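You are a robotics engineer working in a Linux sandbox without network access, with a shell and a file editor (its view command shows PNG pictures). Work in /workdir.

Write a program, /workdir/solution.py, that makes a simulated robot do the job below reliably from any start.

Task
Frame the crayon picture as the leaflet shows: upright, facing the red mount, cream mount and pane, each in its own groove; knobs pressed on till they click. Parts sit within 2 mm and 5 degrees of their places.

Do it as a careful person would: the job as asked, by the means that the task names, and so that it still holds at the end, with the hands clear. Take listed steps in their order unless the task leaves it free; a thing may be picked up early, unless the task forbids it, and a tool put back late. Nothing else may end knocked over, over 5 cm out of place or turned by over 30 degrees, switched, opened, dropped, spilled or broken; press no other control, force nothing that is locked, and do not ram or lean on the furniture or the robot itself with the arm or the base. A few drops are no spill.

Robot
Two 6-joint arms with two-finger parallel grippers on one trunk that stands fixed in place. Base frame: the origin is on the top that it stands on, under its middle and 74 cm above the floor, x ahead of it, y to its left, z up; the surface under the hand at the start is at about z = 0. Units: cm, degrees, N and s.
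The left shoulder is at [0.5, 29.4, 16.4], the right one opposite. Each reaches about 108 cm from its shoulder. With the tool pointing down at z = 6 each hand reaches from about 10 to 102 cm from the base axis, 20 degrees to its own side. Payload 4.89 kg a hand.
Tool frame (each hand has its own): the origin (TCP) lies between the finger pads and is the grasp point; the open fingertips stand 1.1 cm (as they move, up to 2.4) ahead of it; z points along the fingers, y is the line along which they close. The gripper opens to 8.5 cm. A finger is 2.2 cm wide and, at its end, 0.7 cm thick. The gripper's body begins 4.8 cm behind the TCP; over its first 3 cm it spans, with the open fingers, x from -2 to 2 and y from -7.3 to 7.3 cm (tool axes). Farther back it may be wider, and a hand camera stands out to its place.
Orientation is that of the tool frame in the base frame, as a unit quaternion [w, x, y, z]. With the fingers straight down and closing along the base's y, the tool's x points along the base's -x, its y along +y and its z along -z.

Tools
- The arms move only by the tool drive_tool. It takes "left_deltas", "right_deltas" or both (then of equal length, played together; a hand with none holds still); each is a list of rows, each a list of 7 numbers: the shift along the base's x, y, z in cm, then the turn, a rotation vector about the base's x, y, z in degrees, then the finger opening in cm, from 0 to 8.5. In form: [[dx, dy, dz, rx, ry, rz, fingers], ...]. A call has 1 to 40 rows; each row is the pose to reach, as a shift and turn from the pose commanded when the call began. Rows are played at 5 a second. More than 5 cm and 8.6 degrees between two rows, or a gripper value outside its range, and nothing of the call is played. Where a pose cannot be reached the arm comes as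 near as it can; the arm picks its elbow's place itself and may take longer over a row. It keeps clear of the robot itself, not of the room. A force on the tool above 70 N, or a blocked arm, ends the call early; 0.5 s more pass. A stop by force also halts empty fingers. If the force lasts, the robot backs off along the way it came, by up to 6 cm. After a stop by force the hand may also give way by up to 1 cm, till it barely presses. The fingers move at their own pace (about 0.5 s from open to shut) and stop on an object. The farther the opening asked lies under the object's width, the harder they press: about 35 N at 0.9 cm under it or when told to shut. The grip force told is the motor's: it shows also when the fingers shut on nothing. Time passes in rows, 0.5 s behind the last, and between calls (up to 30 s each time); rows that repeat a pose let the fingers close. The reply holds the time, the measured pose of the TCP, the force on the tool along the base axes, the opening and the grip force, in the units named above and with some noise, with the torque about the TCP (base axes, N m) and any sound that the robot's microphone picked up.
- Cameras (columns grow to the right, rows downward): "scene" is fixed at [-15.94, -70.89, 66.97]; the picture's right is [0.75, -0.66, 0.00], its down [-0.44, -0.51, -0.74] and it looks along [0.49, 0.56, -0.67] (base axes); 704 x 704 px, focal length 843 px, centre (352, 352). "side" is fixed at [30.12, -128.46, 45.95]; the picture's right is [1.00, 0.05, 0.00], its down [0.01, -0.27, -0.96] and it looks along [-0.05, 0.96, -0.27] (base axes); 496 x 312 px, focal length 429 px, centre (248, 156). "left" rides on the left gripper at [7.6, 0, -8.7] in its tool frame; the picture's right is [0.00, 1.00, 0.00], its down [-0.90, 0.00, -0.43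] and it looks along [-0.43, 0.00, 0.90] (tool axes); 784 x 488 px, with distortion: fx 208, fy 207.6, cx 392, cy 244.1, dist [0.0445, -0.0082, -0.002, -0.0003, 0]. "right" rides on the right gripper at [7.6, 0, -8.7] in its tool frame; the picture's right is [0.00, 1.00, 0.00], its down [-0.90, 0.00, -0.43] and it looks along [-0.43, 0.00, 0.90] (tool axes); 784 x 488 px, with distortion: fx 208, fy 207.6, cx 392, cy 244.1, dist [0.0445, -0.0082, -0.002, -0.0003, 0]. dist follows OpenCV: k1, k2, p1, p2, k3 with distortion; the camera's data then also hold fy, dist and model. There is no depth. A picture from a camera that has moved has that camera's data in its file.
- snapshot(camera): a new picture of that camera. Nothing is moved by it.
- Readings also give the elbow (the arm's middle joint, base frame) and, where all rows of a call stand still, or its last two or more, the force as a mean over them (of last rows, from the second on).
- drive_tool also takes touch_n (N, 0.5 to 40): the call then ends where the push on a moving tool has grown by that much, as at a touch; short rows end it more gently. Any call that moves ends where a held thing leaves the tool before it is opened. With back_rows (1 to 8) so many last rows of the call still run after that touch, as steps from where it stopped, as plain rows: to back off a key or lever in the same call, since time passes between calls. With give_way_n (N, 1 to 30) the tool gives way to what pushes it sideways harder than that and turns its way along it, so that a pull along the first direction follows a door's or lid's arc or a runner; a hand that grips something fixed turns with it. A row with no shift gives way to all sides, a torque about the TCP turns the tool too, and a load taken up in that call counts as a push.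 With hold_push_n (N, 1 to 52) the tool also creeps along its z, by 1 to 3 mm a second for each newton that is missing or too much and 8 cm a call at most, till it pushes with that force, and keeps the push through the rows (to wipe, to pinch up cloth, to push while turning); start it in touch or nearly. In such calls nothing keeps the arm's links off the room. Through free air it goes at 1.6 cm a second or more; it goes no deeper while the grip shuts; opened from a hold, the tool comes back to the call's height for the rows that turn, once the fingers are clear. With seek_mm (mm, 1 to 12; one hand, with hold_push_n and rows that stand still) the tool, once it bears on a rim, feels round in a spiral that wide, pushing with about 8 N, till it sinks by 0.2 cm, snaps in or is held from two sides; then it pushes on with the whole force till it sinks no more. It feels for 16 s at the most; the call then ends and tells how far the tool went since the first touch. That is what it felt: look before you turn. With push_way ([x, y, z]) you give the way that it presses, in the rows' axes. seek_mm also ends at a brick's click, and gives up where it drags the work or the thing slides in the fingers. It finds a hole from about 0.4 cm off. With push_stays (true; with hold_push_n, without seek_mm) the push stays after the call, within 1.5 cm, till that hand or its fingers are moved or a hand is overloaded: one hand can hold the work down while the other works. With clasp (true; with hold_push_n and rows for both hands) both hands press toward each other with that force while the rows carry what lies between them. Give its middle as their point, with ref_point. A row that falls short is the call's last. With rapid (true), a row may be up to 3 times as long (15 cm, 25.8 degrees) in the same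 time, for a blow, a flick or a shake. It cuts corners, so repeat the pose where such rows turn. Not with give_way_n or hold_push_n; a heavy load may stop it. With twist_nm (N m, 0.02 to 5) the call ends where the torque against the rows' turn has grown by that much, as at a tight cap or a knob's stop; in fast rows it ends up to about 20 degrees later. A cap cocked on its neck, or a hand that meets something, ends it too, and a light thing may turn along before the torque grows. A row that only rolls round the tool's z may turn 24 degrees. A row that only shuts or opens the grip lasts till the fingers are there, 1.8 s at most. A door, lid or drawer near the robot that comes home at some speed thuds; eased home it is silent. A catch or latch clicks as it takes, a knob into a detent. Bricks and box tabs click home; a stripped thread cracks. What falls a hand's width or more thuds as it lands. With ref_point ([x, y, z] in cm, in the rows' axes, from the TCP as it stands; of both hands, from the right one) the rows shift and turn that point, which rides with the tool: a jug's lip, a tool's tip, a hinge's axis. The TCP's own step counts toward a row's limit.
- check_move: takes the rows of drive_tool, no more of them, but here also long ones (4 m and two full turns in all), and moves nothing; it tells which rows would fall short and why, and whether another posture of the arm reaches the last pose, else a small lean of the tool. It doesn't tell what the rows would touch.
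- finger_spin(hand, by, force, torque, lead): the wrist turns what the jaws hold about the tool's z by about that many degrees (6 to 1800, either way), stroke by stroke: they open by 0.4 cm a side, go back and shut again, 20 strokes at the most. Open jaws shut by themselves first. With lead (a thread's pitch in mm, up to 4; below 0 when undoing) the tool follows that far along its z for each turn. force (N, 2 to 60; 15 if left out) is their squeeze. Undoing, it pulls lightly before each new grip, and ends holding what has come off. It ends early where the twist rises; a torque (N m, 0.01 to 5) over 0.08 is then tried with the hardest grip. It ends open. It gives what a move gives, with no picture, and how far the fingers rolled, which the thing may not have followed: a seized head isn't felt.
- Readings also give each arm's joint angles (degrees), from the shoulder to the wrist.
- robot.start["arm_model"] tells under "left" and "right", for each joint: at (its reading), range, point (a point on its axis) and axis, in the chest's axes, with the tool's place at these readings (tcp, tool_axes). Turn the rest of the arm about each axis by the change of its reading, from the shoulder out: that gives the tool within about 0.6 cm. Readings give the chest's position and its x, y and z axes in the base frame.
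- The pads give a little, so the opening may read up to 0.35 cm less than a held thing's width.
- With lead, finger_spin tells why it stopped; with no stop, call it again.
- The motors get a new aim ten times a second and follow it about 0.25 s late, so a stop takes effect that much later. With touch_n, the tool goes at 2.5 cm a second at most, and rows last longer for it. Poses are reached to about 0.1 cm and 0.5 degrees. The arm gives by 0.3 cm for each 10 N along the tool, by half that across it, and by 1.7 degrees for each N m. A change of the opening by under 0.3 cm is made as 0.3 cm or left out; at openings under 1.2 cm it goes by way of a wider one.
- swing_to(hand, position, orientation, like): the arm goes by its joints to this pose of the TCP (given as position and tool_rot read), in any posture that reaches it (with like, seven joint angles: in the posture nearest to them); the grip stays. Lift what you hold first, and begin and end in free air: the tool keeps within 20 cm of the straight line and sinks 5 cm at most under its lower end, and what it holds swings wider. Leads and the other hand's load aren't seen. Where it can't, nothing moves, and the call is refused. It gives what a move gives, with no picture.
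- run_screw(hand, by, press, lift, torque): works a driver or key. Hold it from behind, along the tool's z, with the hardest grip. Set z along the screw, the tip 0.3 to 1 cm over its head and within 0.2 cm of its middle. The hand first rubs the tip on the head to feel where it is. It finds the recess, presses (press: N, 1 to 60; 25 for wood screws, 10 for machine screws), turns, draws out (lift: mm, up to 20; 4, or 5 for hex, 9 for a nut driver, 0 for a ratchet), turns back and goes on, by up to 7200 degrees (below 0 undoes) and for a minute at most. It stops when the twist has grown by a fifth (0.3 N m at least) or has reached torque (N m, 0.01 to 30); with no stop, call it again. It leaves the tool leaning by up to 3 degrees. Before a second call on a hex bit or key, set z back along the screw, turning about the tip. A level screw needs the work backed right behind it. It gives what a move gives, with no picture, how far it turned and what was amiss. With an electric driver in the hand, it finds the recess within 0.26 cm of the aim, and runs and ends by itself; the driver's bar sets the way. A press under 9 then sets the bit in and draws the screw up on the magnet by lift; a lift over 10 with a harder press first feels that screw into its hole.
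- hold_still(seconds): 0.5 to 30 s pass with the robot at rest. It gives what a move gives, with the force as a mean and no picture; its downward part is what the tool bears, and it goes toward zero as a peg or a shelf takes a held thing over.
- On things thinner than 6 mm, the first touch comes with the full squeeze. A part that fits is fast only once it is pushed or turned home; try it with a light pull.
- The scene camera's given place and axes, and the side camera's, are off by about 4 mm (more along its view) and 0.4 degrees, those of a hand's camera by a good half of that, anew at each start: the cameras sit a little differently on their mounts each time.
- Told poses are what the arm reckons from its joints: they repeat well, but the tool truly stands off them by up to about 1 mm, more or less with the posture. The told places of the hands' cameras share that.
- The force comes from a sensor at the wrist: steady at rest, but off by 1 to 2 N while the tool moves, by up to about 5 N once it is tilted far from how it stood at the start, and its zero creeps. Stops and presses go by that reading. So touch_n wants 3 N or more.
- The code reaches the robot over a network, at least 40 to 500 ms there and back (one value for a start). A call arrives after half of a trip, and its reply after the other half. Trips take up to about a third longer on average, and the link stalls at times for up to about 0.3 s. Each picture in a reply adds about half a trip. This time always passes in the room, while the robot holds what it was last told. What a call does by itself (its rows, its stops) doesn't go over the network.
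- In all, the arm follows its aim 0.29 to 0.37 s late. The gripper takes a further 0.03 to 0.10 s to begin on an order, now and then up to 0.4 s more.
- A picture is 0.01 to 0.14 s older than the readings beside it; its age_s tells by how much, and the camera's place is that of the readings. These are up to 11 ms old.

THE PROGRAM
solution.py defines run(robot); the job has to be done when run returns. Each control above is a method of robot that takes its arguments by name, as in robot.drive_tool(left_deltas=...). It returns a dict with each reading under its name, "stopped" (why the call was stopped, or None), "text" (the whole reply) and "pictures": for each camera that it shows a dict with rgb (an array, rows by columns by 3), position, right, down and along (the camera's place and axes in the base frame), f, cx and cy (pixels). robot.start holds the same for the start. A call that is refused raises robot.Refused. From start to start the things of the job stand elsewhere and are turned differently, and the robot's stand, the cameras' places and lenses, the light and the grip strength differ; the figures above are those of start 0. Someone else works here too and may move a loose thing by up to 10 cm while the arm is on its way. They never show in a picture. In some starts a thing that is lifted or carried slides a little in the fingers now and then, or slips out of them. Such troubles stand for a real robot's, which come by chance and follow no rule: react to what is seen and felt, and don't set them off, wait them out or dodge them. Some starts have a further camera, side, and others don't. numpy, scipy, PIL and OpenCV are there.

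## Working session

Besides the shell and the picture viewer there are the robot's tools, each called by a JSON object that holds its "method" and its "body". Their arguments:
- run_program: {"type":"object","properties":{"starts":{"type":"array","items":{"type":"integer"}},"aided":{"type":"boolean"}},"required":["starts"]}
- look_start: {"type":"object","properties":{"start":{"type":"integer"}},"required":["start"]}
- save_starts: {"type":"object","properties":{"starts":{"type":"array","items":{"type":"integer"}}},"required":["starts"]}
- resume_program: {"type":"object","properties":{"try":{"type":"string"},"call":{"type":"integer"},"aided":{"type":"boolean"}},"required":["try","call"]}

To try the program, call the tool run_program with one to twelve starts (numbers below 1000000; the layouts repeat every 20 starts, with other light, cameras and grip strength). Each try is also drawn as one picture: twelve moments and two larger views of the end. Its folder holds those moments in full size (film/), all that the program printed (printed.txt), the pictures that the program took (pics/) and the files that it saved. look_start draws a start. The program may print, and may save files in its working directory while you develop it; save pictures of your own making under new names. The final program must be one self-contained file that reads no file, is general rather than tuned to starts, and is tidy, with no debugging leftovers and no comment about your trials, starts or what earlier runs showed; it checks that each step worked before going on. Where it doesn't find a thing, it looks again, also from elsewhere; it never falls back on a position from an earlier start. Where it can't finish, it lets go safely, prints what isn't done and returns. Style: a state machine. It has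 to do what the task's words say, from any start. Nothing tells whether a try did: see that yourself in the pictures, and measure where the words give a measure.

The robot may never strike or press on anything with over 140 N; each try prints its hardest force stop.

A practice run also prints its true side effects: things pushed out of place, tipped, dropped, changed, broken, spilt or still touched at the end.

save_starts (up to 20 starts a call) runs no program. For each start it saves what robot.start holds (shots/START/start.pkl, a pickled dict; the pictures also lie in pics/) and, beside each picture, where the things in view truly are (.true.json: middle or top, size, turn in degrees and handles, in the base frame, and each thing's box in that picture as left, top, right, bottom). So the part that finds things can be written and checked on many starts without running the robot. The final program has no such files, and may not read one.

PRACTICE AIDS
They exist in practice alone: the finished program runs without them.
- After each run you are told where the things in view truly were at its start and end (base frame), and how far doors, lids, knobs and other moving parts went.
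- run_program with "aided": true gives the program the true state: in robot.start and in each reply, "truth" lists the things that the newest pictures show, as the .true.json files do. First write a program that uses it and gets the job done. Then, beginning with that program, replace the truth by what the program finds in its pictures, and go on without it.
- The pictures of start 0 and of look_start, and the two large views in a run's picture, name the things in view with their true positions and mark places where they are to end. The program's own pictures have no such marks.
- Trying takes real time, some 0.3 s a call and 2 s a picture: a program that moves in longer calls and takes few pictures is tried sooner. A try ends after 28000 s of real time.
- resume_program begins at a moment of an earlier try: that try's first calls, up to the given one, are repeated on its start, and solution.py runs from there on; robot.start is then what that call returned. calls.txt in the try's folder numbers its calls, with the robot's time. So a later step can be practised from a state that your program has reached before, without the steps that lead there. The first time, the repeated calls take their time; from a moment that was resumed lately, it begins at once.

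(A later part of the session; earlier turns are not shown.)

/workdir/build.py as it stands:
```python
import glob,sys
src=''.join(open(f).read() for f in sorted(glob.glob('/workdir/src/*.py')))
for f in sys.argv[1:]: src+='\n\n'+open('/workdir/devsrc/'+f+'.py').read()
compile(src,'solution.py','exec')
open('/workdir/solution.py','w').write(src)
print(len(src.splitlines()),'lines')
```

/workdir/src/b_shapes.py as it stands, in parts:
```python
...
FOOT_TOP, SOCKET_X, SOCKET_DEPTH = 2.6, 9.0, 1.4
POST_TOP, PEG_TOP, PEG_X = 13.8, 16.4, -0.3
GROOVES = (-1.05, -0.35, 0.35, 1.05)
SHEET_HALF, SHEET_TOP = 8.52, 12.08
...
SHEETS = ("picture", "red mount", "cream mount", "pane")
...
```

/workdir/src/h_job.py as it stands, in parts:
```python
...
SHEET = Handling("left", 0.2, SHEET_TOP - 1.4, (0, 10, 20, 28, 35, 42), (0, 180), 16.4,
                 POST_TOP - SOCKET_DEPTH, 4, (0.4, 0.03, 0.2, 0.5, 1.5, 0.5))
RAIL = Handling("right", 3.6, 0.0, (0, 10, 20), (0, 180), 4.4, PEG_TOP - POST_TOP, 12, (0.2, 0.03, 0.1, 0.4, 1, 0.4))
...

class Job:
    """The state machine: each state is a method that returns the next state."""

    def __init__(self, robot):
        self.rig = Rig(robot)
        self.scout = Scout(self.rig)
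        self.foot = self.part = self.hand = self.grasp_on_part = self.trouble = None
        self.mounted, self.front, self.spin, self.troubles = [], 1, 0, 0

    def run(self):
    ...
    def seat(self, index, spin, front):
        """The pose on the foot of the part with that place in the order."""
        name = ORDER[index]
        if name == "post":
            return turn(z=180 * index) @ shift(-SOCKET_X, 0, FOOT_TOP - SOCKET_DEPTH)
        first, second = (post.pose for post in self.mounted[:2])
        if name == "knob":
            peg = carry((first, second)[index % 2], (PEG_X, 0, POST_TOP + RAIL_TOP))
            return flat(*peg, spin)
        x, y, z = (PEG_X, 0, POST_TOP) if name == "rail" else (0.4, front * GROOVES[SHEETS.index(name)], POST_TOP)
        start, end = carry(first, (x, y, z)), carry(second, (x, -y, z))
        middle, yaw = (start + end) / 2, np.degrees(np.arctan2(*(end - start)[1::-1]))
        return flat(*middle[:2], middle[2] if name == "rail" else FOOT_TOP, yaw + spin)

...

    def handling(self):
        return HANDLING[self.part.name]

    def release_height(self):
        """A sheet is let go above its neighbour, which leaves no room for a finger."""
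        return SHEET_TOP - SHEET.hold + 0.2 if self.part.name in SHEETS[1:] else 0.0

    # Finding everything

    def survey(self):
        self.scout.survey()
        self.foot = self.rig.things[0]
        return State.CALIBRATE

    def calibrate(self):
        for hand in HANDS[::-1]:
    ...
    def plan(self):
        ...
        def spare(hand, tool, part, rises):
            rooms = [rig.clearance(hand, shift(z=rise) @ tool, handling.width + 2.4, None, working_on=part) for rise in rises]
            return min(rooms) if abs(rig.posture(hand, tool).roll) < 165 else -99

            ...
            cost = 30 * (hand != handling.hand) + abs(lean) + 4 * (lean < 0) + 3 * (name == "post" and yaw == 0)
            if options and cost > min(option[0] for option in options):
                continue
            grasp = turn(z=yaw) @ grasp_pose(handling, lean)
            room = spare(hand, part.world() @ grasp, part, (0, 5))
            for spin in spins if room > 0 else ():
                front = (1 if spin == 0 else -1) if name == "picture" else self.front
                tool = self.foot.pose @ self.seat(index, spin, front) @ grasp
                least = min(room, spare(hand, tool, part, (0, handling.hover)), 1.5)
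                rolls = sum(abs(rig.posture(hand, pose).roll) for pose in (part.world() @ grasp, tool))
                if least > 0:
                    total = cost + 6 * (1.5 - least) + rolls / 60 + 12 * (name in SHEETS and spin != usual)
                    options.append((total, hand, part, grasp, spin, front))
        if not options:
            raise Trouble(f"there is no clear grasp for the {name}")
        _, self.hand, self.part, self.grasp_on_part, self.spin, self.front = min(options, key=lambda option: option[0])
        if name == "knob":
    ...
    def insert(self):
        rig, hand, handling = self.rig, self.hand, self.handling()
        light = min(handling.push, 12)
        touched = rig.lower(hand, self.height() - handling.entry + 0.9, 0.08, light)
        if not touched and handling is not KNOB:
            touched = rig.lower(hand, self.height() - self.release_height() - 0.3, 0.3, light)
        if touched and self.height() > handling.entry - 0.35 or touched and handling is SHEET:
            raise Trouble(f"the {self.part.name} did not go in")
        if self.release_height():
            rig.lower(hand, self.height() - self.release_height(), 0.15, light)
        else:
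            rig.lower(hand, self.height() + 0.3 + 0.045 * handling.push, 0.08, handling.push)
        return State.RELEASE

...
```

```bash
cd /workdir; sed -n '/== PLAN/,$p' runs/012_start21/log.txt | cut -c1-200 | grep -v "drive.*{} miss" | sed 's/  */ /g'
```

```text
 83.5 == PLAN call 37 cpu 14
 83.5 plan right post grasp [ 0. -0. 12.9 0. 0. 180. ] spin 0 front 1
 83.5 == APPROACH post right call 37 cpu 14
 90.9 fit#19 board [14] 0.90 moved [-0.1 0.07 0. 0. 0. -0.04]
 90.9 fit#22 post [14] 0.87 moved [-0.03 0.03 0. -0.06 -0.02 -0.24]
 97.7 drive right {'touch_n': 5} miss [ 0. -0.05 0.01 -0.02 0.06 0.34] F [ 0. -0.1 0. ] open 6.00 
 102.0 == GRASP post right call 46 cpu 15
 108.3 drive right {'touch_n': 15} rel [-14. 28.58 1.48 0.03 -0.13 108.02] F [ 0. -0.2 -1.1] open 3.60 
 110.2 == CARRY post right call 50 cpu 15
 119.4 == ALIGN post right call 52 cpu 16
 119.4 fit#26 foot [16, 17] 0.85 moved [ 0.01 -0.01 0.03 -0.01 0. 0.06]
 119.4 fit#29 post [16, 17] 0.88 moved [-0. 0.02 -0.02 -0.01 0.17 0.28]
 119.4 joint#30 [16, 17] foot 0.84 [-0.01 -0. 0. 0. -0. 0.02] | post 0.88 [ 0.01 0. 0.01 0.01 -0.08 0. ] off [-0.09 -0.03 -0.08 0.07 0.16 -0.07]
 125.9 drive right {'touch_n': 3} rel [-0.03 -0.05 1.86 -0.05 0.32 0.24] F [ 0.3 0.1 -0.6] open 3.60 
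 125.9 == INSERT post right call 57 cpu 17
 130.4 drive right {'touch_n': 12} rel [-0.03 -0.01 0.43 -0.05 0.32 0.24] F [-0.2 -1.2 0. ] open 3.60 
 131.6 drive right {'touch_n': 12} rel [-0.03 -0.01 0.32 -0.05 0.32 0.24] F [ 0.2 -0.8 -0.1] open 3.60 
 135.2 drive right {'touch_n': 15} rel [-0.01 -0.05 -0.01 -0.14 0.18 0.24] F [ 0.1 -0.5 1.4] open 3.60 STOP stopped in row 14 (right hand): the force on the tool changed by as much as was asked; 
 135.2 == RELEASE post right call 60 cpu 17
 137.5 drive right {} rel [-0.01 -0.05 -0.01 -0.14 0.18 0.24] F [0.1 0. 0.5] open 5.24 
 140.8 == VERIFY post right call 62 cpu 17
 140.8 fit#33 foot [18, 19] 0.86 moved [ 0.03 -0.03 0.04 -0.01 0. -0.01]
 140.8 fit#36 post [18, 19] 0.84 moved [-0.03 -0. -0.01 -0.03 0.03 0.39]
 140.8 == PLAN post right call 64 cpu 17
 140.8 plan right post grasp [ 0. -0. 12.9 0. 0. 180. ] spin 0 front 1
 140.8 == APPROACH post right call 64 cpu 17
 149.4 fit#39 board [20] 0.87 moved [-0.04 -0.02 0. 0. 0. 0.12]
 149.4 fit#42 post [20] 0.87 moved [ 0.03 0.04 -0. -0.05 -0.02 -0.46]
 156.1 drive right {'touch_n': 5} miss [-0.01 -0.01 -0.02 -0.04 -0.09 0.07] F [0.4 0.1 0.1] open 6.04 
 156.1 == GRASP post right call 70 cpu 18
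 162.8 drive right {'touch_n': 15} rel [ 34.29 -35.72 1.35 -0.06 0.23 -71.89] F [ 0. -0.1 -1.3] open 3.60 
 164.7 == CARRY post right call 74 cpu 18
 173.9 == ALIGN post right call 76 cpu 19
 173.9 fit#46 foot [22, 23] 0.83 moved [ 0.03 0.03 -0.07 -0. -0. -0.15]
 173.9 fit#49 post [22, 23] 0.89 moved [-0.02 0.02 -0.01 -0.03 -0.08 0.19]
 173.9 joint#50 [22, 23] foot 0.83 [-0.01 -0. -0.01 0. 0. -0.01] | post 0.89 [-0. -0. 0. -0.01 0.01 0.02] | post 0.55 [-0.01 -0.01 -0. 0.01 -0.01 -0.04] off [-0.02 0.05 0.01 0
 179.0 drive right {'touch_n': 3} rel [-0.06 0.02 1.75 0.01 0.17 0.09] F [-0.1 0.3 -0.2] open 3.60 
 179.0 == INSERT post right call 80 cpu 20
 183.3 drive right {'touch_n': 12} rel [-0.05 -0.02 0.52 -0.1 0.15 0.09] F [ 0.4 -0.1 -0.5] open 3.60 
 184.6 drive right {'touch_n': 12} rel [-0.05 -0.03 0.28 -0.1 0.15 0.09] F [ 0.1 -0.1 -0.3] open 3.60 
 188.0 drive right {'touch_n': 15} rel [-0.05 0.03 0.01 -0.1 0.15 0.09] F [ 0.2 -0.2 1. ] open 3.60 STOP stopped in row 13 (right hand): the force on the tool changed by as much as was asked; 
 188.0 == RELEASE post right call 83 cpu 20
 190.1 drive right {} rel [-0.05 0.03 0.01 -0.1 0.15 0.09] F [0.3 0.1 0.1] open 5.24 
 193.4 == VERIFY post right call 85 cpu 20
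 193.4 fit#53 foot [24, 25] 0.83 moved [ 0.01 -0.05 -0. -0. -0. 0.06]
 193.4 fit#56 post [24, 25] 0.88 moved [-0. -0.03 0.01 -0.1 0.02 0.07]
 193.4 == PLAN post right call 87 cpu 20
 193.4 plan left picture grasp [ 0. -0. 13.09 0. 0. 180. ] spin 0 front 1
 193.4 == APPROACH picture left call 87 cpu 20
 202.8 fit#59 board [26] 0.93 moved [ 0.04 -0.03 0. 0. 0. -0.04]
 202.8 fit#62 picture [26] 0.89 moved [ 0. 0. 0. -0.27 -0. 0.03]
 207.5 drive left {'touch_n': 5} miss [-0. -0.03 -0.09 -0.18 -0.02 0.38] F [-0.2 0. 0.1] open 2.64 
 207.5 == GRASP picture left call 93 cpu 21
 214.2 drive left {'touch_n': 15} rel [ 11.97 -22.87 0.04 1.36 -1.17 -58.19] F [-0.7 -0.4 -0.8] open 0.20 
 216.2 == CARRY picture left call 97 cpu 21
 228.4 == ALIGN picture left call 100 cpu 21
 228.4 fit#66 foot [28, 29] 0.84 moved [-0.02 0.05 0.02 -0. 0. -0.03]
 228.4 fit#69 picture [28, 29] 0.86 moved [0.06 0.01 0.05 0.14 0.07 0.01]
 228.4 joint#70 [28, 29] foot 0.84 [-0. -0. 0.01 0. -0. 0.02] | picture 0.86 [-0.14 -0. -0.02 -0.02 0.04 0.02] | post 0.83 [-0.01 -0.02 0. 0.01 -0.06 -0.42] | post 0.82 [-0. 0.
 236.3 drive left {'touch_n': 3} rel [-0. 0.01 12.85 0.43 0.42 0.15] F [-0.3 0.2 -0.2] open 0.20 
 236.3 == INSERT picture left call 105 cpu 22
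 240.8 drive left {'touch_n': 4} rel [-0.01 0.05 11.48 0.43 0.42 0.15] F [-0.4 -0.1 -0.1] open 0.20 
 249.5 drive left {'touch_n': 4} rel [0.03 0.05 0.32 0.54 0.44 0.15] F [-0.4 -0.2 -0.5] open 0.20 
 251.5 drive left {'touch_n': 4} rel [0.04 0.04 0.12 0.48 0.19 0.15] F [-0.6 -0.3 0.9] open 0.20 STOP stopped in row 6 (left hand): the force on the tool changed by as much as was asked; the c 
 251.5 == RELEASE picture left call 108 cpu 22
 253.6 drive left {} rel [0.04 0.04 0.12 0.48 0.19 0.15] F [-0.3 -0.2 0.1] open 1.80 
 255.9 == VERIFY picture left call 110 cpu 22
 255.9 fit#73 foot [30, 31] 0.85 moved [-0.03 0. 0.02 -0. -0. -0.03]
 255.9 fit#76 picture [30, 31] 0.90 moved [ 0.01 -0.02 0.17 -0.24 -0.23 -0.09]
 255.9 == PLAN picture left call 112 cpu 22
 255.9 plan left red mount grasp [ 0. -0. 13.09 0. 0. 180. ] spin 0 front 1
 255.9 == APPROACH red mount left call 112 cpu 22
 267.4 fit#79 board [32] 0.93 moved [-0.07 0.04 0. 0. 0. 0.02]
 267.4 fit#82 red mount [32] 0.89 moved [-0.01 0.08 0. 0.16 0. 0.16]
 272.1 drive left {'touch_n': 5} miss [-0.02 0.05 0.01 -0.2 0.28 -0.22] F [-0.2 -0.1 0. ] open 2.59 
 272.1 == GRASP red mount left call 119 cpu 23
 278.8 drive left {'touch_n': 15} rel [ 1.81 -30.08 -0.06 3.57 -2.41 -57.43] F [-0.7 0.3 -0.4] open 0.20 
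 280.7 == CARRY red mount left call 123 cpu 23
 293.3 == ALIGN red mount left call 126 cpu 23
 293.3 fit#86 foot [34, 35] 0.86 moved [ 0.07 -0.02 0.03 -0. -0. 0.01]
 293.3 fit#89 red mount [34, 35] 0.80 moved [-0.01 0.02 0.02 -0.29 0.09 0.06]
 293.3 joint#90 [34, 35] foot 0.86 [ 0. 0.01 -0.01 -0. 0. 0.04] | red mount 0.81 [-0.01 0.01 0.13 -0.07 0.23 -0.1 ] | post 0.83 [ 0.01 -0. -0. -0.01 -0.01 0.03] | post 0.80 [ 0. 
 301.3 drive left {'touch_n': 3} rel [ 0.03 -0.04 12.76 -0.42 0.2 -0.3 ] F [-0.5 0.1 0. ] open 0.20 
 301.3 == INSERT red mount left call 131 cpu 24
 305.6 drive left {'touch_n': 4} rel [ 0. -0.03 11.51 -0.42 0.2 -0.3 ] F [-0.7 0.2 0. ] open 0.20 
 313.3 drive left {'touch_n': 4} rel [-0.03 -0.01 1.88 -0.42 0.2 -0.3 ] F [-0.7 -0.2 -0.2] open 0.20 
 314.8 drive left {'touch_n': 4} rel [-0.02 -0.01 1.67 -0.42 0.2 -0.3 ] F [-0.8 0.3 -0.2] open 0.20 
 314.8 == RELEASE red mount left call 134 cpu 24
 316.7 drive left {} rel [-0.02 -0.01 1.67 -0.42 0.2 -0.3 ] F [-0.9 0. 0.1] open 1.80 
 318.9 == VERIFY red mount left call 136 cpu 24
 318.9 fit#93 foot [36, 37] 0.85 moved [-0.01 0.03 -0.01 -0. -0. -0.02]
 318.9 fit#96 red mount [36, 37] 0.81 moved [ 0.01 0. -0.15 0.03 0.07 -0.03]
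 318.9 == PLAN red mount left call 138 cpu 24
 318.9 plan left cream mount grasp [ -0.42 0. 13.24 -0. -10. 180. ] spin 0 front 1
 318.9 == APPROACH cream mount left call 138 cpu 25
 330.6 fit#99 board [38] 0.93 moved [ 0.1 -0.04 0. 0. 0. 0.01]
 330.6 fit#102 cream mount [38] 0.78 moved [ 0. -0. 0. 0.21 0. 0.01]
 335.4 drive left {'touch_n': 5} miss [ 0.04 0.05 -0.01 -0.16 -0.02 0.02] F [-0.2 -0.1 0.2] open 2.59 
 335.4 == GRASP cream mount left call 145 cpu 25
 342.1 drive left {'touch_n': 15} rel [ 17.35 -20.89 -0. 2.96 -1.81 -57.82] F [-0.3 -0.1 -0.6] open 0.20 
 344.0 == CARRY cream mount left call 149 cpu 25
 355.2 == ALIGN cream mount left call 152 cpu 25
 355.2 fit#106 foot [40, 41] 0.85 moved [ 0.05 -0.01 0.02 -0. 0. -0.07]
 355.2 fit#109 cream mount [40, 41] 0.73 moved [-0.06 -0.01 0.01 0.2 -0.04 -0.1 ]
 355.2 joint#110 [40, 41] foot 0.85 [-0.01 -0.01 0.01 0. -0. 0.03] | cream mount 0.73 [-0.01 0. 0.02 0.14 0.04 0.02] | post 0.85 [ 0.02 -0.01 0. 0.01 -0.01 -0.14] | post 0.87 [ 0.0
 363.3 drive left {'touch_n': 3} rel [-0.01 0.05 12.71 0.2 0.24 -0.27] F [-0.1 -0.2 -0.1] open 0.20 
 364.6 == INSERT cream mount left call 158 cpu 26
 369.1 drive left {'touch_n': 4} rel [-0. 0.04 11.5 0.2 0.24 -0.27] F [-0.2 0. -0.1] open 0.20 
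 376.7 drive left {'touch_n': 4} rel [-0.01 0.06 1.84 0.16 0.35 -0.16] F [-0.1 0. -0.3] open 0.20 
 378.2 drive left {'touch_n': 4} rel [ 0. 0.06 1.66 0.17 0.36 -0.27] F [-0.2 0. -0.1] open 0.20 
 378.2 == RELEASE cream mount left call 161 cpu 26
 380.1 drive left {} rel [ 0. 0.06 1.65 0.17 0.36 -0.27] F [-0.3 -0.2 0.1] open 1.80 
 382.3 == VERIFY cream mount left call 163 cpu 26
 382.3 fit#113 foot [42, 43] 0.85 moved [-0.07 0.03 0.01 -0. -0. 0.08]
 382.3 fit#116 cream mount [42, 43] 0.84 moved [ 0.04 0.06 -0.08 -0.19 -0.03 -0.38]
 382.3 == PLAN cream mount left call 165 cpu 27
 382.3 !! TROUBLE there is no clear grasp for the pane
 382.3 == RECOVER cream mount left call 165 cpu 27
 382.3 == RETIRE cream mount left call 165 cpu 27
```

View /workdir/runs/012_start21/film.png

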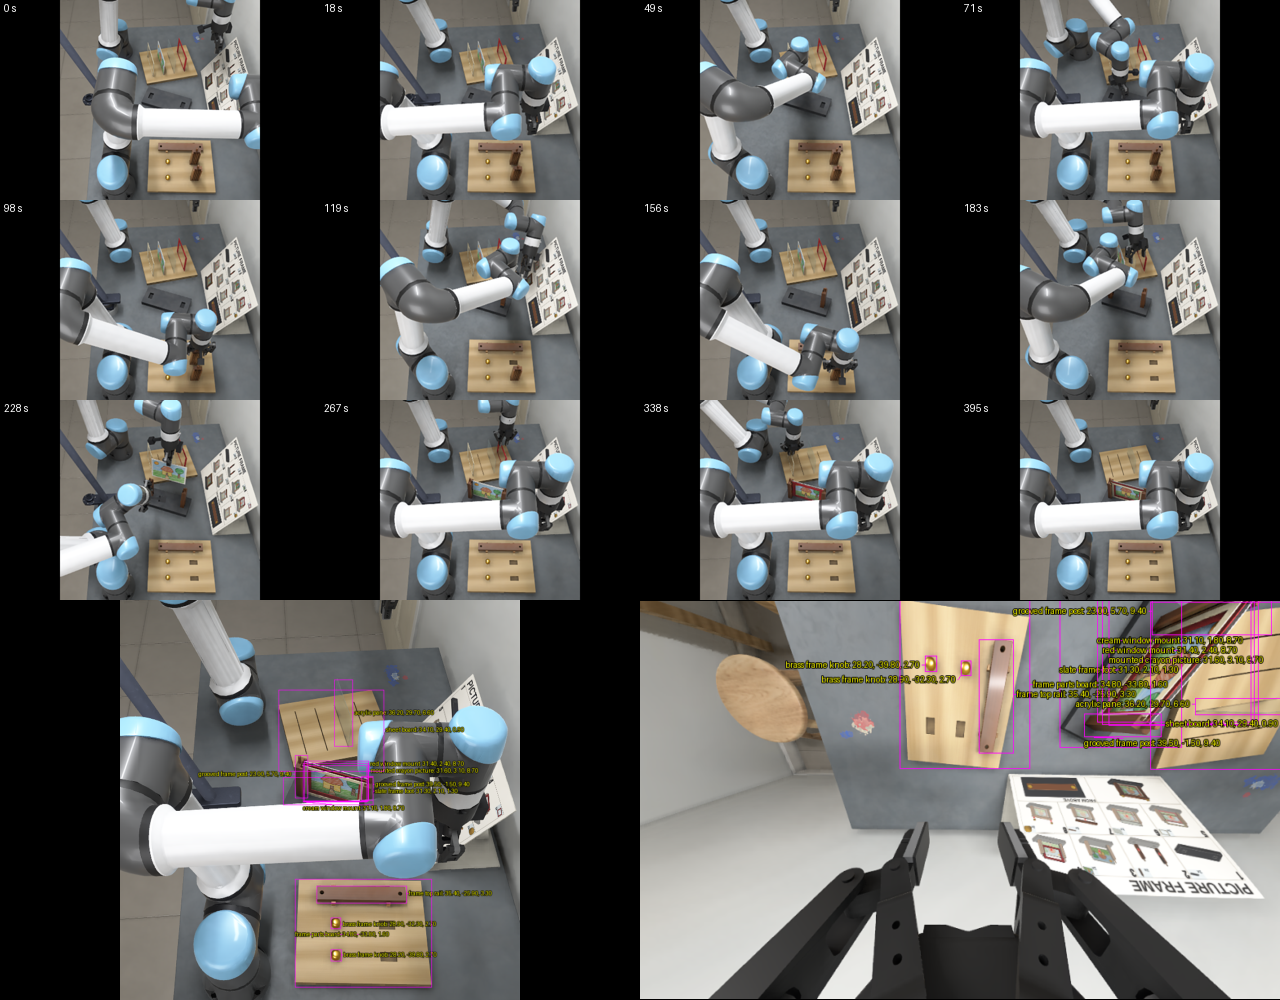

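```bash
cd /workdir; python3 - <<'E'
p='src/h_job.py'; s=open(p).read()
s=s.replace("spare(hand, tool, part, (0, handling.hover))","spare(hand, tool, part, (release_height(name), handling.hover))")
i=s.index('    def release_height('); j=s.index('    # Finding everything')
s=s[:i]+s[j:]
s=s.replace("self.release_height()","release_height(self.part.name)")
s=s.replace('''class Job:
''','''def release_height(name):
    """A sheet is let go above its neighbour, which leaves no room for a finger."""
    return SHEET_TOP - SHEET.hold + 0.2 if name in SHEETS[1:] else 0.0


class Job:
''')
s=s.replace('''middle[2] if name == "rail" else FOOT_TOP''','''middle[2] if name == "rail" else GROOVE_END''')
s=s.replace("POST_TOP - SOCKET_DEPTH, 4,","POST_TOP - SOCKET_DEPTH - 0.05, 4,")
open(p,'w').write(s)
p='src/b_shapes.py'; s=open(p).read()
s=s.replace("GROOVES = (-1.05, -0.35, 0.35, 1.05)","GROOVES, GROOVE_END = (-1.05, -0.35, 0.35, 1.05), 2.65")
open(p,'w').write(s)
E
python3 build.py log
cat > lg.sh <<'E'
#!/bin/bash
# usage: lg.sh run [from-regex] [to-regex]
d=$(ls -d /workdir/runs/*$1 | tail -1)
sed -n "/${2:-SURVEY}/,/${3:-NOTHING}/p" $d/log.txt | grep -v "drive.*{} miss" | sed 's/  */ /g; s/\[ /[/g; s/-0\. /0 /g; s/0\. /0 /g; s/STOP stopped in row/STOP/; s/ hand): the force on the tool changed by as much as was asked.*/) touch/' | cut -c1-${W:-190}
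E
chmod +x lg.sh
```

```text
1514 lines
```

{"method": "run_program", "body": {"starts": [21], "aided": true}}

```text
start 21: the program ran to its end; ended at 413 s after 177 calls; force stops 0; side effects: none; picture: runs/013_start21/film.png
truly, at the start (base frame, cm): slate frame foot middle [31.3, 2.1, 1.3], turned -24.0 degrees; grooved frame post middle [40.8, -33.3, 8.8], turned -95.0 degrees; grooved frame post middle [40.2, -40.8, 8.8], turned -95.0 degrees; frame top rail middle [35.4, -25.9, 3.3], turned -5.0 degrees; mounted crayon picture middle [30.1, 28.8, 6.7], turned -81.0 degrees; red window mount middle [42.4, 30.7, 6.6], turned -81.0 degrees; cream window mount middle [24.0, 27.8, 6.6], turned -81.0 degrees; acrylic pane middle [36.2, 29.7, 6.6], turned -81.0 degrees; brass frame knob middle [28.9, -32.3, 2.7], turned -95.0 degrees; brass frame knob middle [28.2, -39.8, 2.7], turned -95.0 degrees; picture frame leaflet middle [62.6, 1.7, 13.3], turned -91.0 degrees; sheet board middle [34.1, 29.4, 0.9], turned -81.0 degrees; frame parts board middle [34.8, -33.8, 1.6], turned -95.0 degrees
truly, at the end (base frame, cm): slate frame foot middle [31.3, 2.1, 1.3], turned -24.0 degrees; grooved frame post middle [39.5, -1.5, 9.4], turned 156.0 degrees; grooved frame post middle [23.0, 5.7, 9.4], turned -24.0 degrees; frame top rail middle [35.4, -25.9, 3.3], turned -5.0 degrees; mounted crayon picture middle [31.7, 3.1, 8.7], turned -24.0 degrees; red window mount middle [31.5, 2.4, 8.7], turned -24.0 degrees; cream window mount middle [31.1, 1.8, 8.7], turned -24.0 degrees; acrylic pane middle [42.9, 30.7, 1.9], turned -81.0 degrees; brass frame knob middle [28.9, -32.3, 2.7], turned -95.0 degrees; brass frame knob middle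 [28.2, -39.8, 2.7], turned -95.0 degrees; frame parts board middle [34.8, -33.8, 1.6], turned -95.0 degrees; sheet board middle [34.1, 29.4, 0.9], turned -81.0 degrees
grasp: the pane did not come free
mounted 5
```

```bash
cd /workdir; ./lg.sh start21 "plan left pane"
```

```text
 381.5 plan left pane grasp [0 0 13.09 0 0 180 ] spin 0 front 1
 381.5 == APPROACH pane left call 164 cpu 29
 393.0 fit#126 board [46] 0.92 moved [-0.02 0.04 0 0 0 0.01]
 393.0 fit#129 pane [46] 0.85 moved [-0.01 -0.24 0 -1.38 0 -0.06]
 397.9 drive left {'touch_n': 5} miss [-0.03 0 -0.02 -0.16 0.14 0.18] F [-0.5 0 0 ] open 2.59 
 397.9 == GRASP pane left call 171 cpu 30
 405.0 drive left {'touch_n': 15} rel [6.68 -28.26 -0.12 1.57 -0.98 -58.15] F [-0.7 -0.1 -1.3] open 0.20 
 406.8 drive left {} rel [6.69 -28.23 2.43 1.57 -0.98 -58.15] F [-0.5 -0.1 -0.4] open 0.00 STOP 5 (left hand): the held thing left the tool; the commanded pose is now the 
 406.8 !! TROUBLE the pane did not come free
 406.8 == RECOVER pane left call 175 cpu 30
 406.8 == RETIRE pane left call 175 cpu 30
```

{"method": "run_program", "body": {"starts": [40,42,43,45], "aided": true}}

```text
start 40: the program ran to its end; ended at 133 s after 53 calls; force stops 0; side effects: frame post0 is still touched; picture: runs/014_start40/film.png
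truly, at the start (base frame, cm): slate frame foot middle [29.9, -5.3, 1.3], turned -180.0 degrees; grooved frame post middle [35.1, -35.0, 8.8], turned -84.0 degrees; grooved frame post middle [35.9, -42.5, 8.8], turned -84.0 degrees; frame top rail middle [28.3, -28.7, 3.3], turned 6.0 degrees; mounted crayon picture middle [23.2, 19.8, 6.7], turned -98.0 degrees; red window mount middle [35.6, 18.1, 6.6], turned -98.0 degrees; cream window mount middle [17.1, 20.6, 6.6], turned -98.0 degrees; acrylic pane middle [29.4, 19.0, 6.6], turned -98.0 degrees; brass frame knob middle [23.1, -36.3, 2.7], turned -84.0 degrees; brass frame knob middle [23.9, -43.8, 2.7], turned -84.0 degrees; picture frame leaflet middle [57.1, -6.3, 13.3], turned -89.0 degrees; frame parts board middle [29.2, -36.7, 1.6], turned -84.0 degrees; sheet board middle [27.3, 19.2, 0.9], turned -98.0 degrees
truly, at the end (base frame, cm): slate frame foot middle [29.9, -5.3, 1.3], turned -180.0 degrees; grooved frame post middle [41.1, -32.9, 33.5], turned 147.0 degrees; grooved frame post middle [35.9, -42.5, 8.8], turned -84.0 degrees; frame top rail middle [28.3, -28.7, 3.3], turned 7.0 degrees; mounted crayon picture middle [23.2, 19.8, 6.7], turned -98.0 degrees; red window mount middle [35.6, 18.1, 6.6], turned -98.0 degrees; cream window mount middle [17.1, 20.6, 6.6], turned -98.0 degrees; acrylic pane middle [29.4, 19.0, 6.6], turned -98.0 degrees; brass frame knob middle [23.1, -36.3, 2.7], turned -84.0 degrees; brass frame knob middle [23.9, -43.8, 2.7], turned -84.0 degrees; frame parts board middle [29.2, -36.7, 1.6], turned -84.0 degrees; picture frame leaflet middle [57.1, -6.3, 13.3], turned -89.0 degrees
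carry: the fingers do not have the post
mounted 0

start 42: the program ran to its end; ended at 423 s after 160 calls; force stops 0; side effects: none; picture: runs/014_start42/film.png
truly, at the start (base frame, cm): slate frame foot middle [28.4, 11.1, 1.3], turned 99.0 degrees; grooved frame post middle [39.8, -20.0, 8.8], turned -93.0 degrees; grooved frame post middle [39.4, -27.4, 8.8], turned -93.0 degrees; frame top rail middle [34.1, -12.7, 3.3], turned -3.0 degrees; mounted crayon picture middle [28.6, 42.9, 6.7], turned -103.0 degrees; red window mount middle [40.7, 40.2, 6.6], turned -103.0 degrees; cream window mount middle [22.6, 44.3, 6.6], turned -103.0 degrees; acrylic pane middle [34.6, 41.6, 6.6], turned -103.0 degrees; brass frame knob middle [27.8, -19.4, 2.7], turned -93.0 degrees; brass frame knob middle [27.4, -26.9, 2.7], turned -93.0 degrees; picture frame leaflet middle [61.7, 6.4, 13.3], turned -90.0 degrees; sheet board middle [32.5, 42.0, 0.9], turned -103.0 degrees; frame parts board middle [33.7, -20.7, 1.6], turned -93.0 degrees
truly, at the end (base frame, cm): slate frame foot middle [28.4, 11.1, 1.3], turned 99.0 degrees; grooved frame post middle [29.8, 2.2, 9.4], turned 99.0 degrees; grooved frame post middle [26.9, 19.9, 9.4], turned -80.0 degrees; frame top rail middle [34.1, -12.7, 3.3], turned -3.0 degrees; mounted crayon picture middle [29.4, 11.3, 8.7], turned -81.0 degrees; red window mount middle [28.8, 11.1, 8.7], turned -81.0 degrees; cream window mount middle [22.6, 44.3, 6.6], turned -103.0 degrees; acrylic pane middle [34.6, 41.6, 6.6], turned -103.0 degrees; brass frame knob middle [27.8, -19.4, 2.7], turned -93.0 degrees; brass frame knob middle [27.4, -26.9, 2.7], turned -93.0 degrees; sheet board middle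 [32.5, 42.0, 0.9], turned -103.0 degrees; frame parts board middle [33.7, -20.7, 1.6], turned -93.0 degrees; picture frame leaflet middle [61.7, 6.4, 13.3], turned -90.0 degrees
grasp: the cream mount did not come free
mounted 4

start 43: the program ran to its end; ended at 223 s after 84 calls; force stops 0; side effects: frame post1 is still touched; picture: runs/014_start43/film.png
truly, at the start (base frame, cm): slate frame foot middle [34.8, 0.0, 1.3], turned -92.0 degrees; grooved frame post middle [40.7, -37.6, 8.8], turned -82.0 degrees; grooved frame post middle [41.7, -45.0, 8.8], turned -82.0 degrees; frame top rail middle [33.8, -31.5, 3.3], turned 8.0 degrees; mounted crayon picture middle [28.4, 33.1, 6.7], turned -109.0 degrees; red window mount middle [40.2, 29.0, 6.6], turned -109.0 degrees; cream window mount middle [22.6, 35.1, 6.6], turned -109.0 degrees; acrylic pane middle [34.2, 31.0, 6.6], turned -109.0 degrees; brass frame knob middle [28.8, -39.2, 2.7], turned -82.0 degrees; brass frame knob middle [29.8, -46.6, 2.7], turned -82.0 degrees; picture frame leaflet middle [62.5, -2.5, 13.3], turned -90.0 degrees; frame parts board middle [34.9, -39.4, 1.6], turned -82.0 degrees; sheet board middle [32.3, 31.7, 0.9], turned -109.0 degrees
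truly, at the end (base frame, cm): slate frame foot middle [35.1, -0.1, 1.3], turned -94.0 degrees; grooved frame post middle [34.5, -9.1, 9.4], turned 86.0 degrees; grooved frame post middle [46.6, -32.9, 33.6], turned -179.0 degrees; frame top rail middle [33.8, -31.5, 3.3], turned 8.0 degrees; mounted crayon picture middle [28.4, 33.1, 6.7], turned -109.0 degrees; red window mount middle [40.2, 29.0, 6.6], turned -109.0 degrees; cream window mount middle [22.6, 35.1, 6.6], turned -109.0 degrees; acrylic pane middle [34.2, 31.0, 6.6], turned -109.0 degrees; brass frame knob middle [28.8, -39.2, 2.7], turned -82.0 degrees; brass frame knob middle [29.8, -46.6, 2.7], turned -82.0 degrees; frame parts board middle [34.9, -39.4, 1.6], turned -82.0 degrees; sheet board middle [32.3, 31.7, 0.9], turned -109.0 degrees
insert: the post did not go in
mounted 1

start 45: the program ran to its end; ended at 606 s after 268 calls; force stops 0; side effects: none; picture: runs/014_start45/film.png
truly, at the start (base frame, cm): slate frame foot middle [27.4, -3.4, 1.3], turned -99.0 degrees; grooved frame post middle [40.4, -33.1, 8.8], turned -96.0 degrees; grooved frame post middle [39.6, -40.5, 8.8], turned -96.0 degrees; frame top rail middle [35.1, -25.5, 3.3], turned -6.0 degrees; mounted crayon picture middle [30.5, 33.8, 6.7], turned -98.0 degrees; red window mount middle [42.9, 32.1, 6.6], turned -98.0 degrees; cream window mount middle [24.5, 34.7, 6.6], turned -98.0 degrees; acrylic pane middle [36.7, 33.0, 6.6], turned -98.0 degrees; brass frame knob middle [28.4, -31.8, 2.7], turned -96.0 degrees; brass frame knob middle [27.6, -39.2, 2.7], turned -96.0 degrees; picture frame leaflet middle [62.5, -2.5, 13.3], turned -90.0 degrees; sheet board middle [34.6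, 33.3, 0.9], turned -98.0 degrees; frame parts board middle [34.3, -33.4, 1.6], turned -96.0 degrees
truly, at the end (base frame, cm): slate frame foot middle [27.4, -3.4, 1.3], turned -99.0 degrees; grooved frame post middle [26.0, -12.3, 9.4], turned 81.0 degrees; grooved frame post middle [28.8, 5.5, 9.4], turned -99.0 degrees; frame top rail middle [27.4, -3.4, 15.7], turned 81.0 degrees; mounted crayon picture middle [28.5, -3.6, 8.7], turned -99.0 degrees; red window mount middle [27.8, -3.5, 8.7], turned -99.0 degrees; cream window mount middle [27.1, -3.4, 8.7], turned -99.0 degrees; acrylic pane middle [26.4, -3.2, 8.7], turned -99.0 degrees; brass frame knob middle [28.9, 5.8, 17.4], turned -69.0 degrees; brass frame knob middle [26.0, -12.6, 17.3], turned -100.0 degrees; sheet board middle [34.6, 33.3, 0.9], turned -98.0 degrees; frame parts board middle [34.3, -33.4, 1.6], turned -96.0 degrees
mounted 9
```

```bash
cd /workdir; ./lg.sh start45 "plan right rail"; echo; ./lg.sh start40 "plan right"; echo; ./lg.sh start42 "plan left cream"; echo;  ./lg.sh start43 "plan right"; grep -i -n "sound\|click\|thud\|hear" runs/014_*/texts.txt | cut -c1-200
```

```text
 440.6 plan right rail grasp [0 0 2.3 0 0 0 ] spin 0 front 1
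 440.6 == APPROACH rail right call 197 cpu 44
 450.5 fit#153 board [54] 0.80 moved [-0.01 0 0 0 0 0.05]
 450.5 fit#156 rail [54] 0.72 moved [0.01 0.01 0.02 0 0.01 -0.08]
 455.0 drive right {'touch_n': 5} miss [0.02 -0.03 -0.02 0.11 -0.02 0.27] F [0.6 0.4 0.5] open 6.04 
 455.0 == GRASP rail right call 203 cpu 45
 461.2 drive right {'touch_n': 15} rel [-20.56 -11.06 -10.5 -0.08 0.11 -87.47] F [-1.1 0.2 0 ] open 3.60 
 463.0 == CARRY rail right call 207 cpu 45
 473.1 == ALIGN rail right call 209 cpu 45
 473.1 fit#160 foot [56, 57] 0.80 moved [0 -0.02 -0.02 0 0.01 0.09]
 473.1 fit#163 rail [56, 57] 0.73 moved [0.01 0 -0.01 0.01 0.2 0.23]
 473.1 joint#164 [56, 57] foot 0.80 [0.01 -0.01 -0.02 0 0 0.02] | rail 0.74 [0.01 0.01 0.05 0.02 -0.14 0.02] | post 0.72 [0 0 0 -0.02 0.02 0.08] | post 0.66 [0 0 0 0 -0.01 -0.03] off [-0.01 
 476.4 drive right {'touch_n': 3} rel [0 0 3.01 0.13 0.14 0.36] F [-0.3 -0.4 0.1] open 3.60 
 476.4 == INSERT rail right call 212 cpu 46
 480.7 drive right {'touch_n': 12} rel [-0.01 0 1.74 0.13 0.14 0.36] F [-0.5 0 -0.2] open 3.60 
 482.7 drive right {'touch_n': 12} rel [-0.01 0.01 0.31 0.13 0.14 0.36] F [-0.5 0 -0.4] open 3.60 
 485.6 drive right {'touch_n': 12} rel [0.06 -0.02 0.05 0.22 0.06 0.36] F [-0.4 -0.7 1.7] open 3.60 STOP 11 (right) touch
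 485.6 == RELEASE rail right call 215 cpu 46
 487.3 drive right {} rel [0.06 -0.02 0.05 0.22 0.06 0.36] F [0 -0.5 0.7] open 5.24 
 489.5 == VERIFY rail right call 217 cpu 46
 489.5 fit#167 foot [58, 59] 0.81 moved [0.03 0 0.03 0 0.01 -0.13]
 489.5 fit#170 rail [58, 59] 0.80 moved [-0.01 -0.06 -0.09 -0.19 -0.11 0.62]
 489.5 == PLAN rail right call 219 cpu 47
 489.5 plan right knob grasp [0 0 2.66 0 0 0 ] spin 330.0 front 1
 489.5 == APPROACH knob right call 219 cpu 50
 502.2 fit#173 board [60] 0.92 moved [0.01 0 0 0 0 -0.1 ]
 502.2 fit#176 knob [60] 0.83 moved [0.04 0.01 0 0 0 0 ]
 506.7 drive right {'touch_n': 5} miss [0.03 -0.01 -0.04 0.27 -0.18 0.17] F [-0.5 -0.4 1.1] open 4.64 
 506.7 == GRASP knob right call 225 cpu 51
 512.9 drive right {'touch_n': 15} rel [-29.48 -23.31 -12.66 -0.29 -0.09 -27.42] F [-0.4 -0.4 -0.1] open 2.16 
 514.7 == CARRY knob right call 229 cpu 51
 525.4 == ALIGN knob right call 231 cpu 51
 525.4 fit#180 foot [62, 63] 0.86 moved [-0.05 0.05 -0.03 0 0 0 ]
 525.4 fit#183 knob [62, 63] 0.67 moved [-0.02 0 0.02 0 0 0 ]
 525.4 joint#184 [62, 63] foot 0.86 [0.01 -0.01 -0.01 0.01 0 0 ] | knob 0.75 [-0.01 0.01 0.03 0 0 0 ] | post 0.75 [0 -0.05 0 0.06 0.01 -0.01] | post 0.77 [-0.04 0.01 -0.01 -0.05 -0.03 0.27] 
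 530.0 drive right {'touch_n': 3} rel [0.02 0 1.59 0.12 -0.05 0.1 ] F [-0.2 0.3 0 ] open 2.16 
 530.0 == INSERT knob right call 235 cpu 52
 534.4 drive right {'touch_n': 12} rel [0.03 0 0.32 0.12 -0.05 0.1 ] F [-0.9 -0.5 0.2] open 2.16 
 540.8 drive right {'touch_n': 36} rel [0.21 0.04 -0.19 0.07 -0.15 0.1 ] F [-1.1 0.3 3. ] open 2.16 STOP 29 (right) touch
 540.8 == RELEASE knob right call 237 cpu 52
 542.5 drive right {} rel [0.2 0.03 -0.21 0.07 -0.15 0.1 ] F [-0.3 0.5 0.8] open 3.80 
 544.7 == VERIFY knob right call 239 cpu 52
 544.7 fit#187 foot [64, 65] 0.86 moved [0 0.01 0 0 0 -0.01]
 544.7 fit#190 knob [64, 65] 0.76 moved [0.04 -0.08 0.23 0 0 0 ]
 544.7 == PLAN knob right call 241 cpu 53
 544.7 plan right knob grasp [0.42 0 2.81 0 10 0 ] spin 300.0 front 1
 544.7 == APPROACH knob right call 241 cpu 54
 556.4 fit#193 board [66] 0.93 moved [-0.03 -0.01 0 0 0 0.04]
 556.4 fit#196 knob [66] 0.73 moved [0.02 0 0 0 0 0 ]
 560.9 drive right {'touch_n': 5} miss [0 0.01 0.04 0.18 0.13 0.25] F [-1.3 -0.5 0.3] open 4.60 
 560.9 == GRASP knob right call 247 cpu 55
 567.1 drive right {'touch_n': 15} rel [-8.01 -25.38 -12.66 -0.21 0.13 2.58] F [-1.3 -0.4 -1.1] open 2.16 
 568.9 == CARRY knob right call 251 cpu 55
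 576.3 == ALIGN knob right call 253 cpu 55
 576.3 fit#200 foot [68, 69] 0.83 moved [0.06 -0.01 -0.03 0 0 -0.06]
 576.3 fit#203 knob [68, 69] 0.72 moved [0.04 0.01 0.02 0 0 0 ]
 576.3 joint#204 [68, 69] foot 0.83 [-0.01 0 -0.04 -0.02 0 -0.04] | knob 0.68 [0 -0.01 0.01 0 0 0 ] | post 0.76 [-0.04 -0.01 0 0.01 -0.07 -0.12] | post 0.82 [-0.01 0.01 0 -0.01 0.01 0.05] | 
 584.5 drive right {'touch_n': 3} rel [0.03 0.02 1.54 0.13 0.04 -0.06] F [-1.4 -0.5 -1. ] open 2.16 
 584.5 == INSERT knob right call 260 cpu 56
 588.6 drive right {'touch_n': 12} rel [0.02 0.02 0.32 0.13 0.04 -0.06] F [-1.1 -0.4 -0.5] open 2.16 
 594.2 drive right {'touch_n': 36} rel [0.16 0.03 -0.19 0.21 -0.79 -0.07] F [0 -0.6 2. ] open 2.16 STOP 24 (right) touch
 594.2 == RELEASE knob right call 262 cpu 56
 595.9 drive right {} rel [0.06 0.03 -0.2 0.31 -0.23 -0.07] F [-1. -0.2 0.2] open 3.80 
 598.1 == VERIFY knob right call 264 cpu 56
 598.1 fit#207 foot [70, 71] 0.83 moved [0.02 0.03 -0.01 0 0 0.04]
 598.1 fit#210 knob [70, 71] 0.83 moved [0.01 0.01 0.16 0 0 0 ]
 598.1 == PLAN knob right call 266 cpu 57
 598.1 plan right knob grasp [0.42 0 2.81 0 10 0 ] spin 300.0 front 1
 598.1 == INSPECT knob right call 266 cpu 57
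 598.1 == RETIRE knob right call 266 cpu 57

 91.3 plan right post grasp [0 0 12.9 0 0 180 ] spin 0 front 1
 91.3 == APPROACH post right call 38 cpu 19
 100.7 fit#19 board [14] 0.93 moved [0 0.13 0 0 0 -0.19]
 100.7 fit#22 post [14] 0.84 moved [0.01 0 0 0 0 0.01]
 107.9 drive right {'touch_n': 5} miss [0.02 -0.02 0.05 0.23 0.26 -0.22] F [-0.1 -0.6 0.6] open 5.99 
 109.9 == GRASP post right call 45 cpu 20
 116.4 drive right {'touch_n': 15} rel [14.15 -29.8 1.44 0 -0.38 -84.52] F [0 -0.2 -0.5] open 3.61 
 118.4 == CARRY post right call 49 cpu 20
 122.8 !! TROUBLE the fingers do not have the post
 122.8 == RECOVER post right call 50 cpu 20
 122.8 == RETIRE post right call 50 cpu 20


 96.7 plan right post grasp [0 0 12.9 0 0 180 ] spin 0 front 1
 96.7 == APPROACH post right call 39 cpu 19
 106.1 fit#19 board [14] 0.90 moved [0.05 -0.23 0 0 0 -0.03]
 106.1 fit#22 post [14] 0.81 moved [-0.02 -0.01 0 0.04 0 0.43]
 113.2 drive right {'touch_n': 5} miss [0 -0.01 -0.04 -0.23 0.31 -0.03] F [0.2 0.1 0.3] open 6.01 
 113.2 == GRASP post right call 45 cpu 21
 120.3 drive right {'touch_n': 15} rel [-28.46 -7.1 1.43 -0.49 0.23 -169.84] F [-0.1 0.5 -0.8] open 3.61 
 122.2 == CARRY post right call 49 cpu 21
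 139.2 == ALIGN post right call 52 cpu 24
 139.2 fit#26 foot [16, 17] 0.72 moved [-0.08 -0.01 0.08 -0.01 0 -0.11]
 139.2 fit#29 post [16, 17] 0.80 moved [-0.01 -0.01 -0.08 0.12 0.28 -0.07]
 139.2 joint#30 [16, 17] foot 0.72 [0 0 0 0 0 -0.02] | post 0.79 [0 0 0 0 -0.01 -0.04] off [0.14 -0.03 -0.09 -0.07 -0.01 0.08]
 143.4 drive right {'touch_n': 3} rel [-0.03 0.03 1.82 0.29 0.26 -0.21] F [-0.1 0.6 -0.4] open 3.61 
 143.4 == INSERT post right call 55 cpu 25
 147.9 drive right {'touch_n': 12} rel [-0.04 0.03 0.49 0.29 0.26 -0.21] F [0.5 -0.3 -0.6] open 3.61 
 149.3 drive right {'touch_n': 12} rel [-0.03 0 0.26 0.29 0.26 -0.21] F [-0.3 -0.4 -0.5] open 3.61 
 152.8 drive right {'touch_n': 15} rel [0.04 -0.02 -0.03 0.21 0.18 -0.21] F [-0.5 0.4 1.6] open 3.61 STOP 14 (right) touch
 152.8 == RELEASE post right call 58 cpu 25
 154.7 drive right {} rel [0.04 -0.02 -0.03 0.21 0.18 -0.21] F [-0.2 0.3 0.6] open 5.24 
 158.2 == VERIFY post right call 60 cpu 25
 158.2 fit#33 foot [18, 19] 0.69 moved [0.03 0.01 -0.01 -0.01 0 0.08]
 158.2 fit#36 post [18, 19] 0.78 moved [0.01 -0.03 -0.02 -0.04 -0.05 -0.37]
 158.2 == PLAN post right call 62 cpu 26
 158.2 plan right post grasp [0 0 12.9 0 0 180 ] spin 0 front 1
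 158.2 == APPROACH post right call 62 cpu 26
 171.3 fit#39 board [20] 0.87 moved [-0.01 -0.05 0 0 0 0.16]
 171.3 fit#42 post [20] 0.84 moved [0.02 0.01 -0.02 0.05 0.03 -0.29]
 178.3 drive right {'touch_n': 5} miss [0.02 0.02 0.07 0.29 -0.28 -0.42] F [-0.2 0.1 0 ] open 6.05 
 180.3 == GRASP post right call 70 cpu 27
 186.8 drive right {'touch_n': 15} rel [53.59 8.5 1.35 0.47 0.34 10.04] F [0.1 0.1 -0.9] open 3.61 
 188.7 == CARRY post right call 74 cpu 27
 202.8 == ALIGN post right call 76 cpu 28
 202.8 fit#46 foot [22, 23] 0.72 moved [0 0 -0.04 0 0 -0.07]
 202.8 fit#49 post [22, 23] 0.65 moved [0.07 -0.01 -0.06 -0.38 -0.6 -0.15]
 202.8 joint#50 [22, 23] foot 0.71 [0 0 0 0 0 -0.01] | post 0.67 [0.08 0 -0.14 -0.02 0.42 0.05] | post 0.00 [0 0 0 0 0 0.] off [0.06 0.05 0.04 0.06 -0.03 0.07]
 209.7 drive right {'touch_n': 3} rel [-0.01 0.02 1.85 -0.25 -0.18 -0.04] F [0 -0.1 -0.4] open 3.61 
 209.7 == INSERT post right call 81 cpu 29
 213.2 drive right {'touch_n': 12} rel [-0.02 0.08 1.43 -0.09 -0.18 -0.04] F [0.2 -0.3 1.4] open 3.61 STOP 14 (right) touch
 213.2 !! TROUBLE the post did not go in
 213.2 == RECOVER post right call 82 cpu 29
 213.2 == RETIRE post right call 82 cpu 29
runs/014_start45/texts.txt:3898:heard: snap
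```

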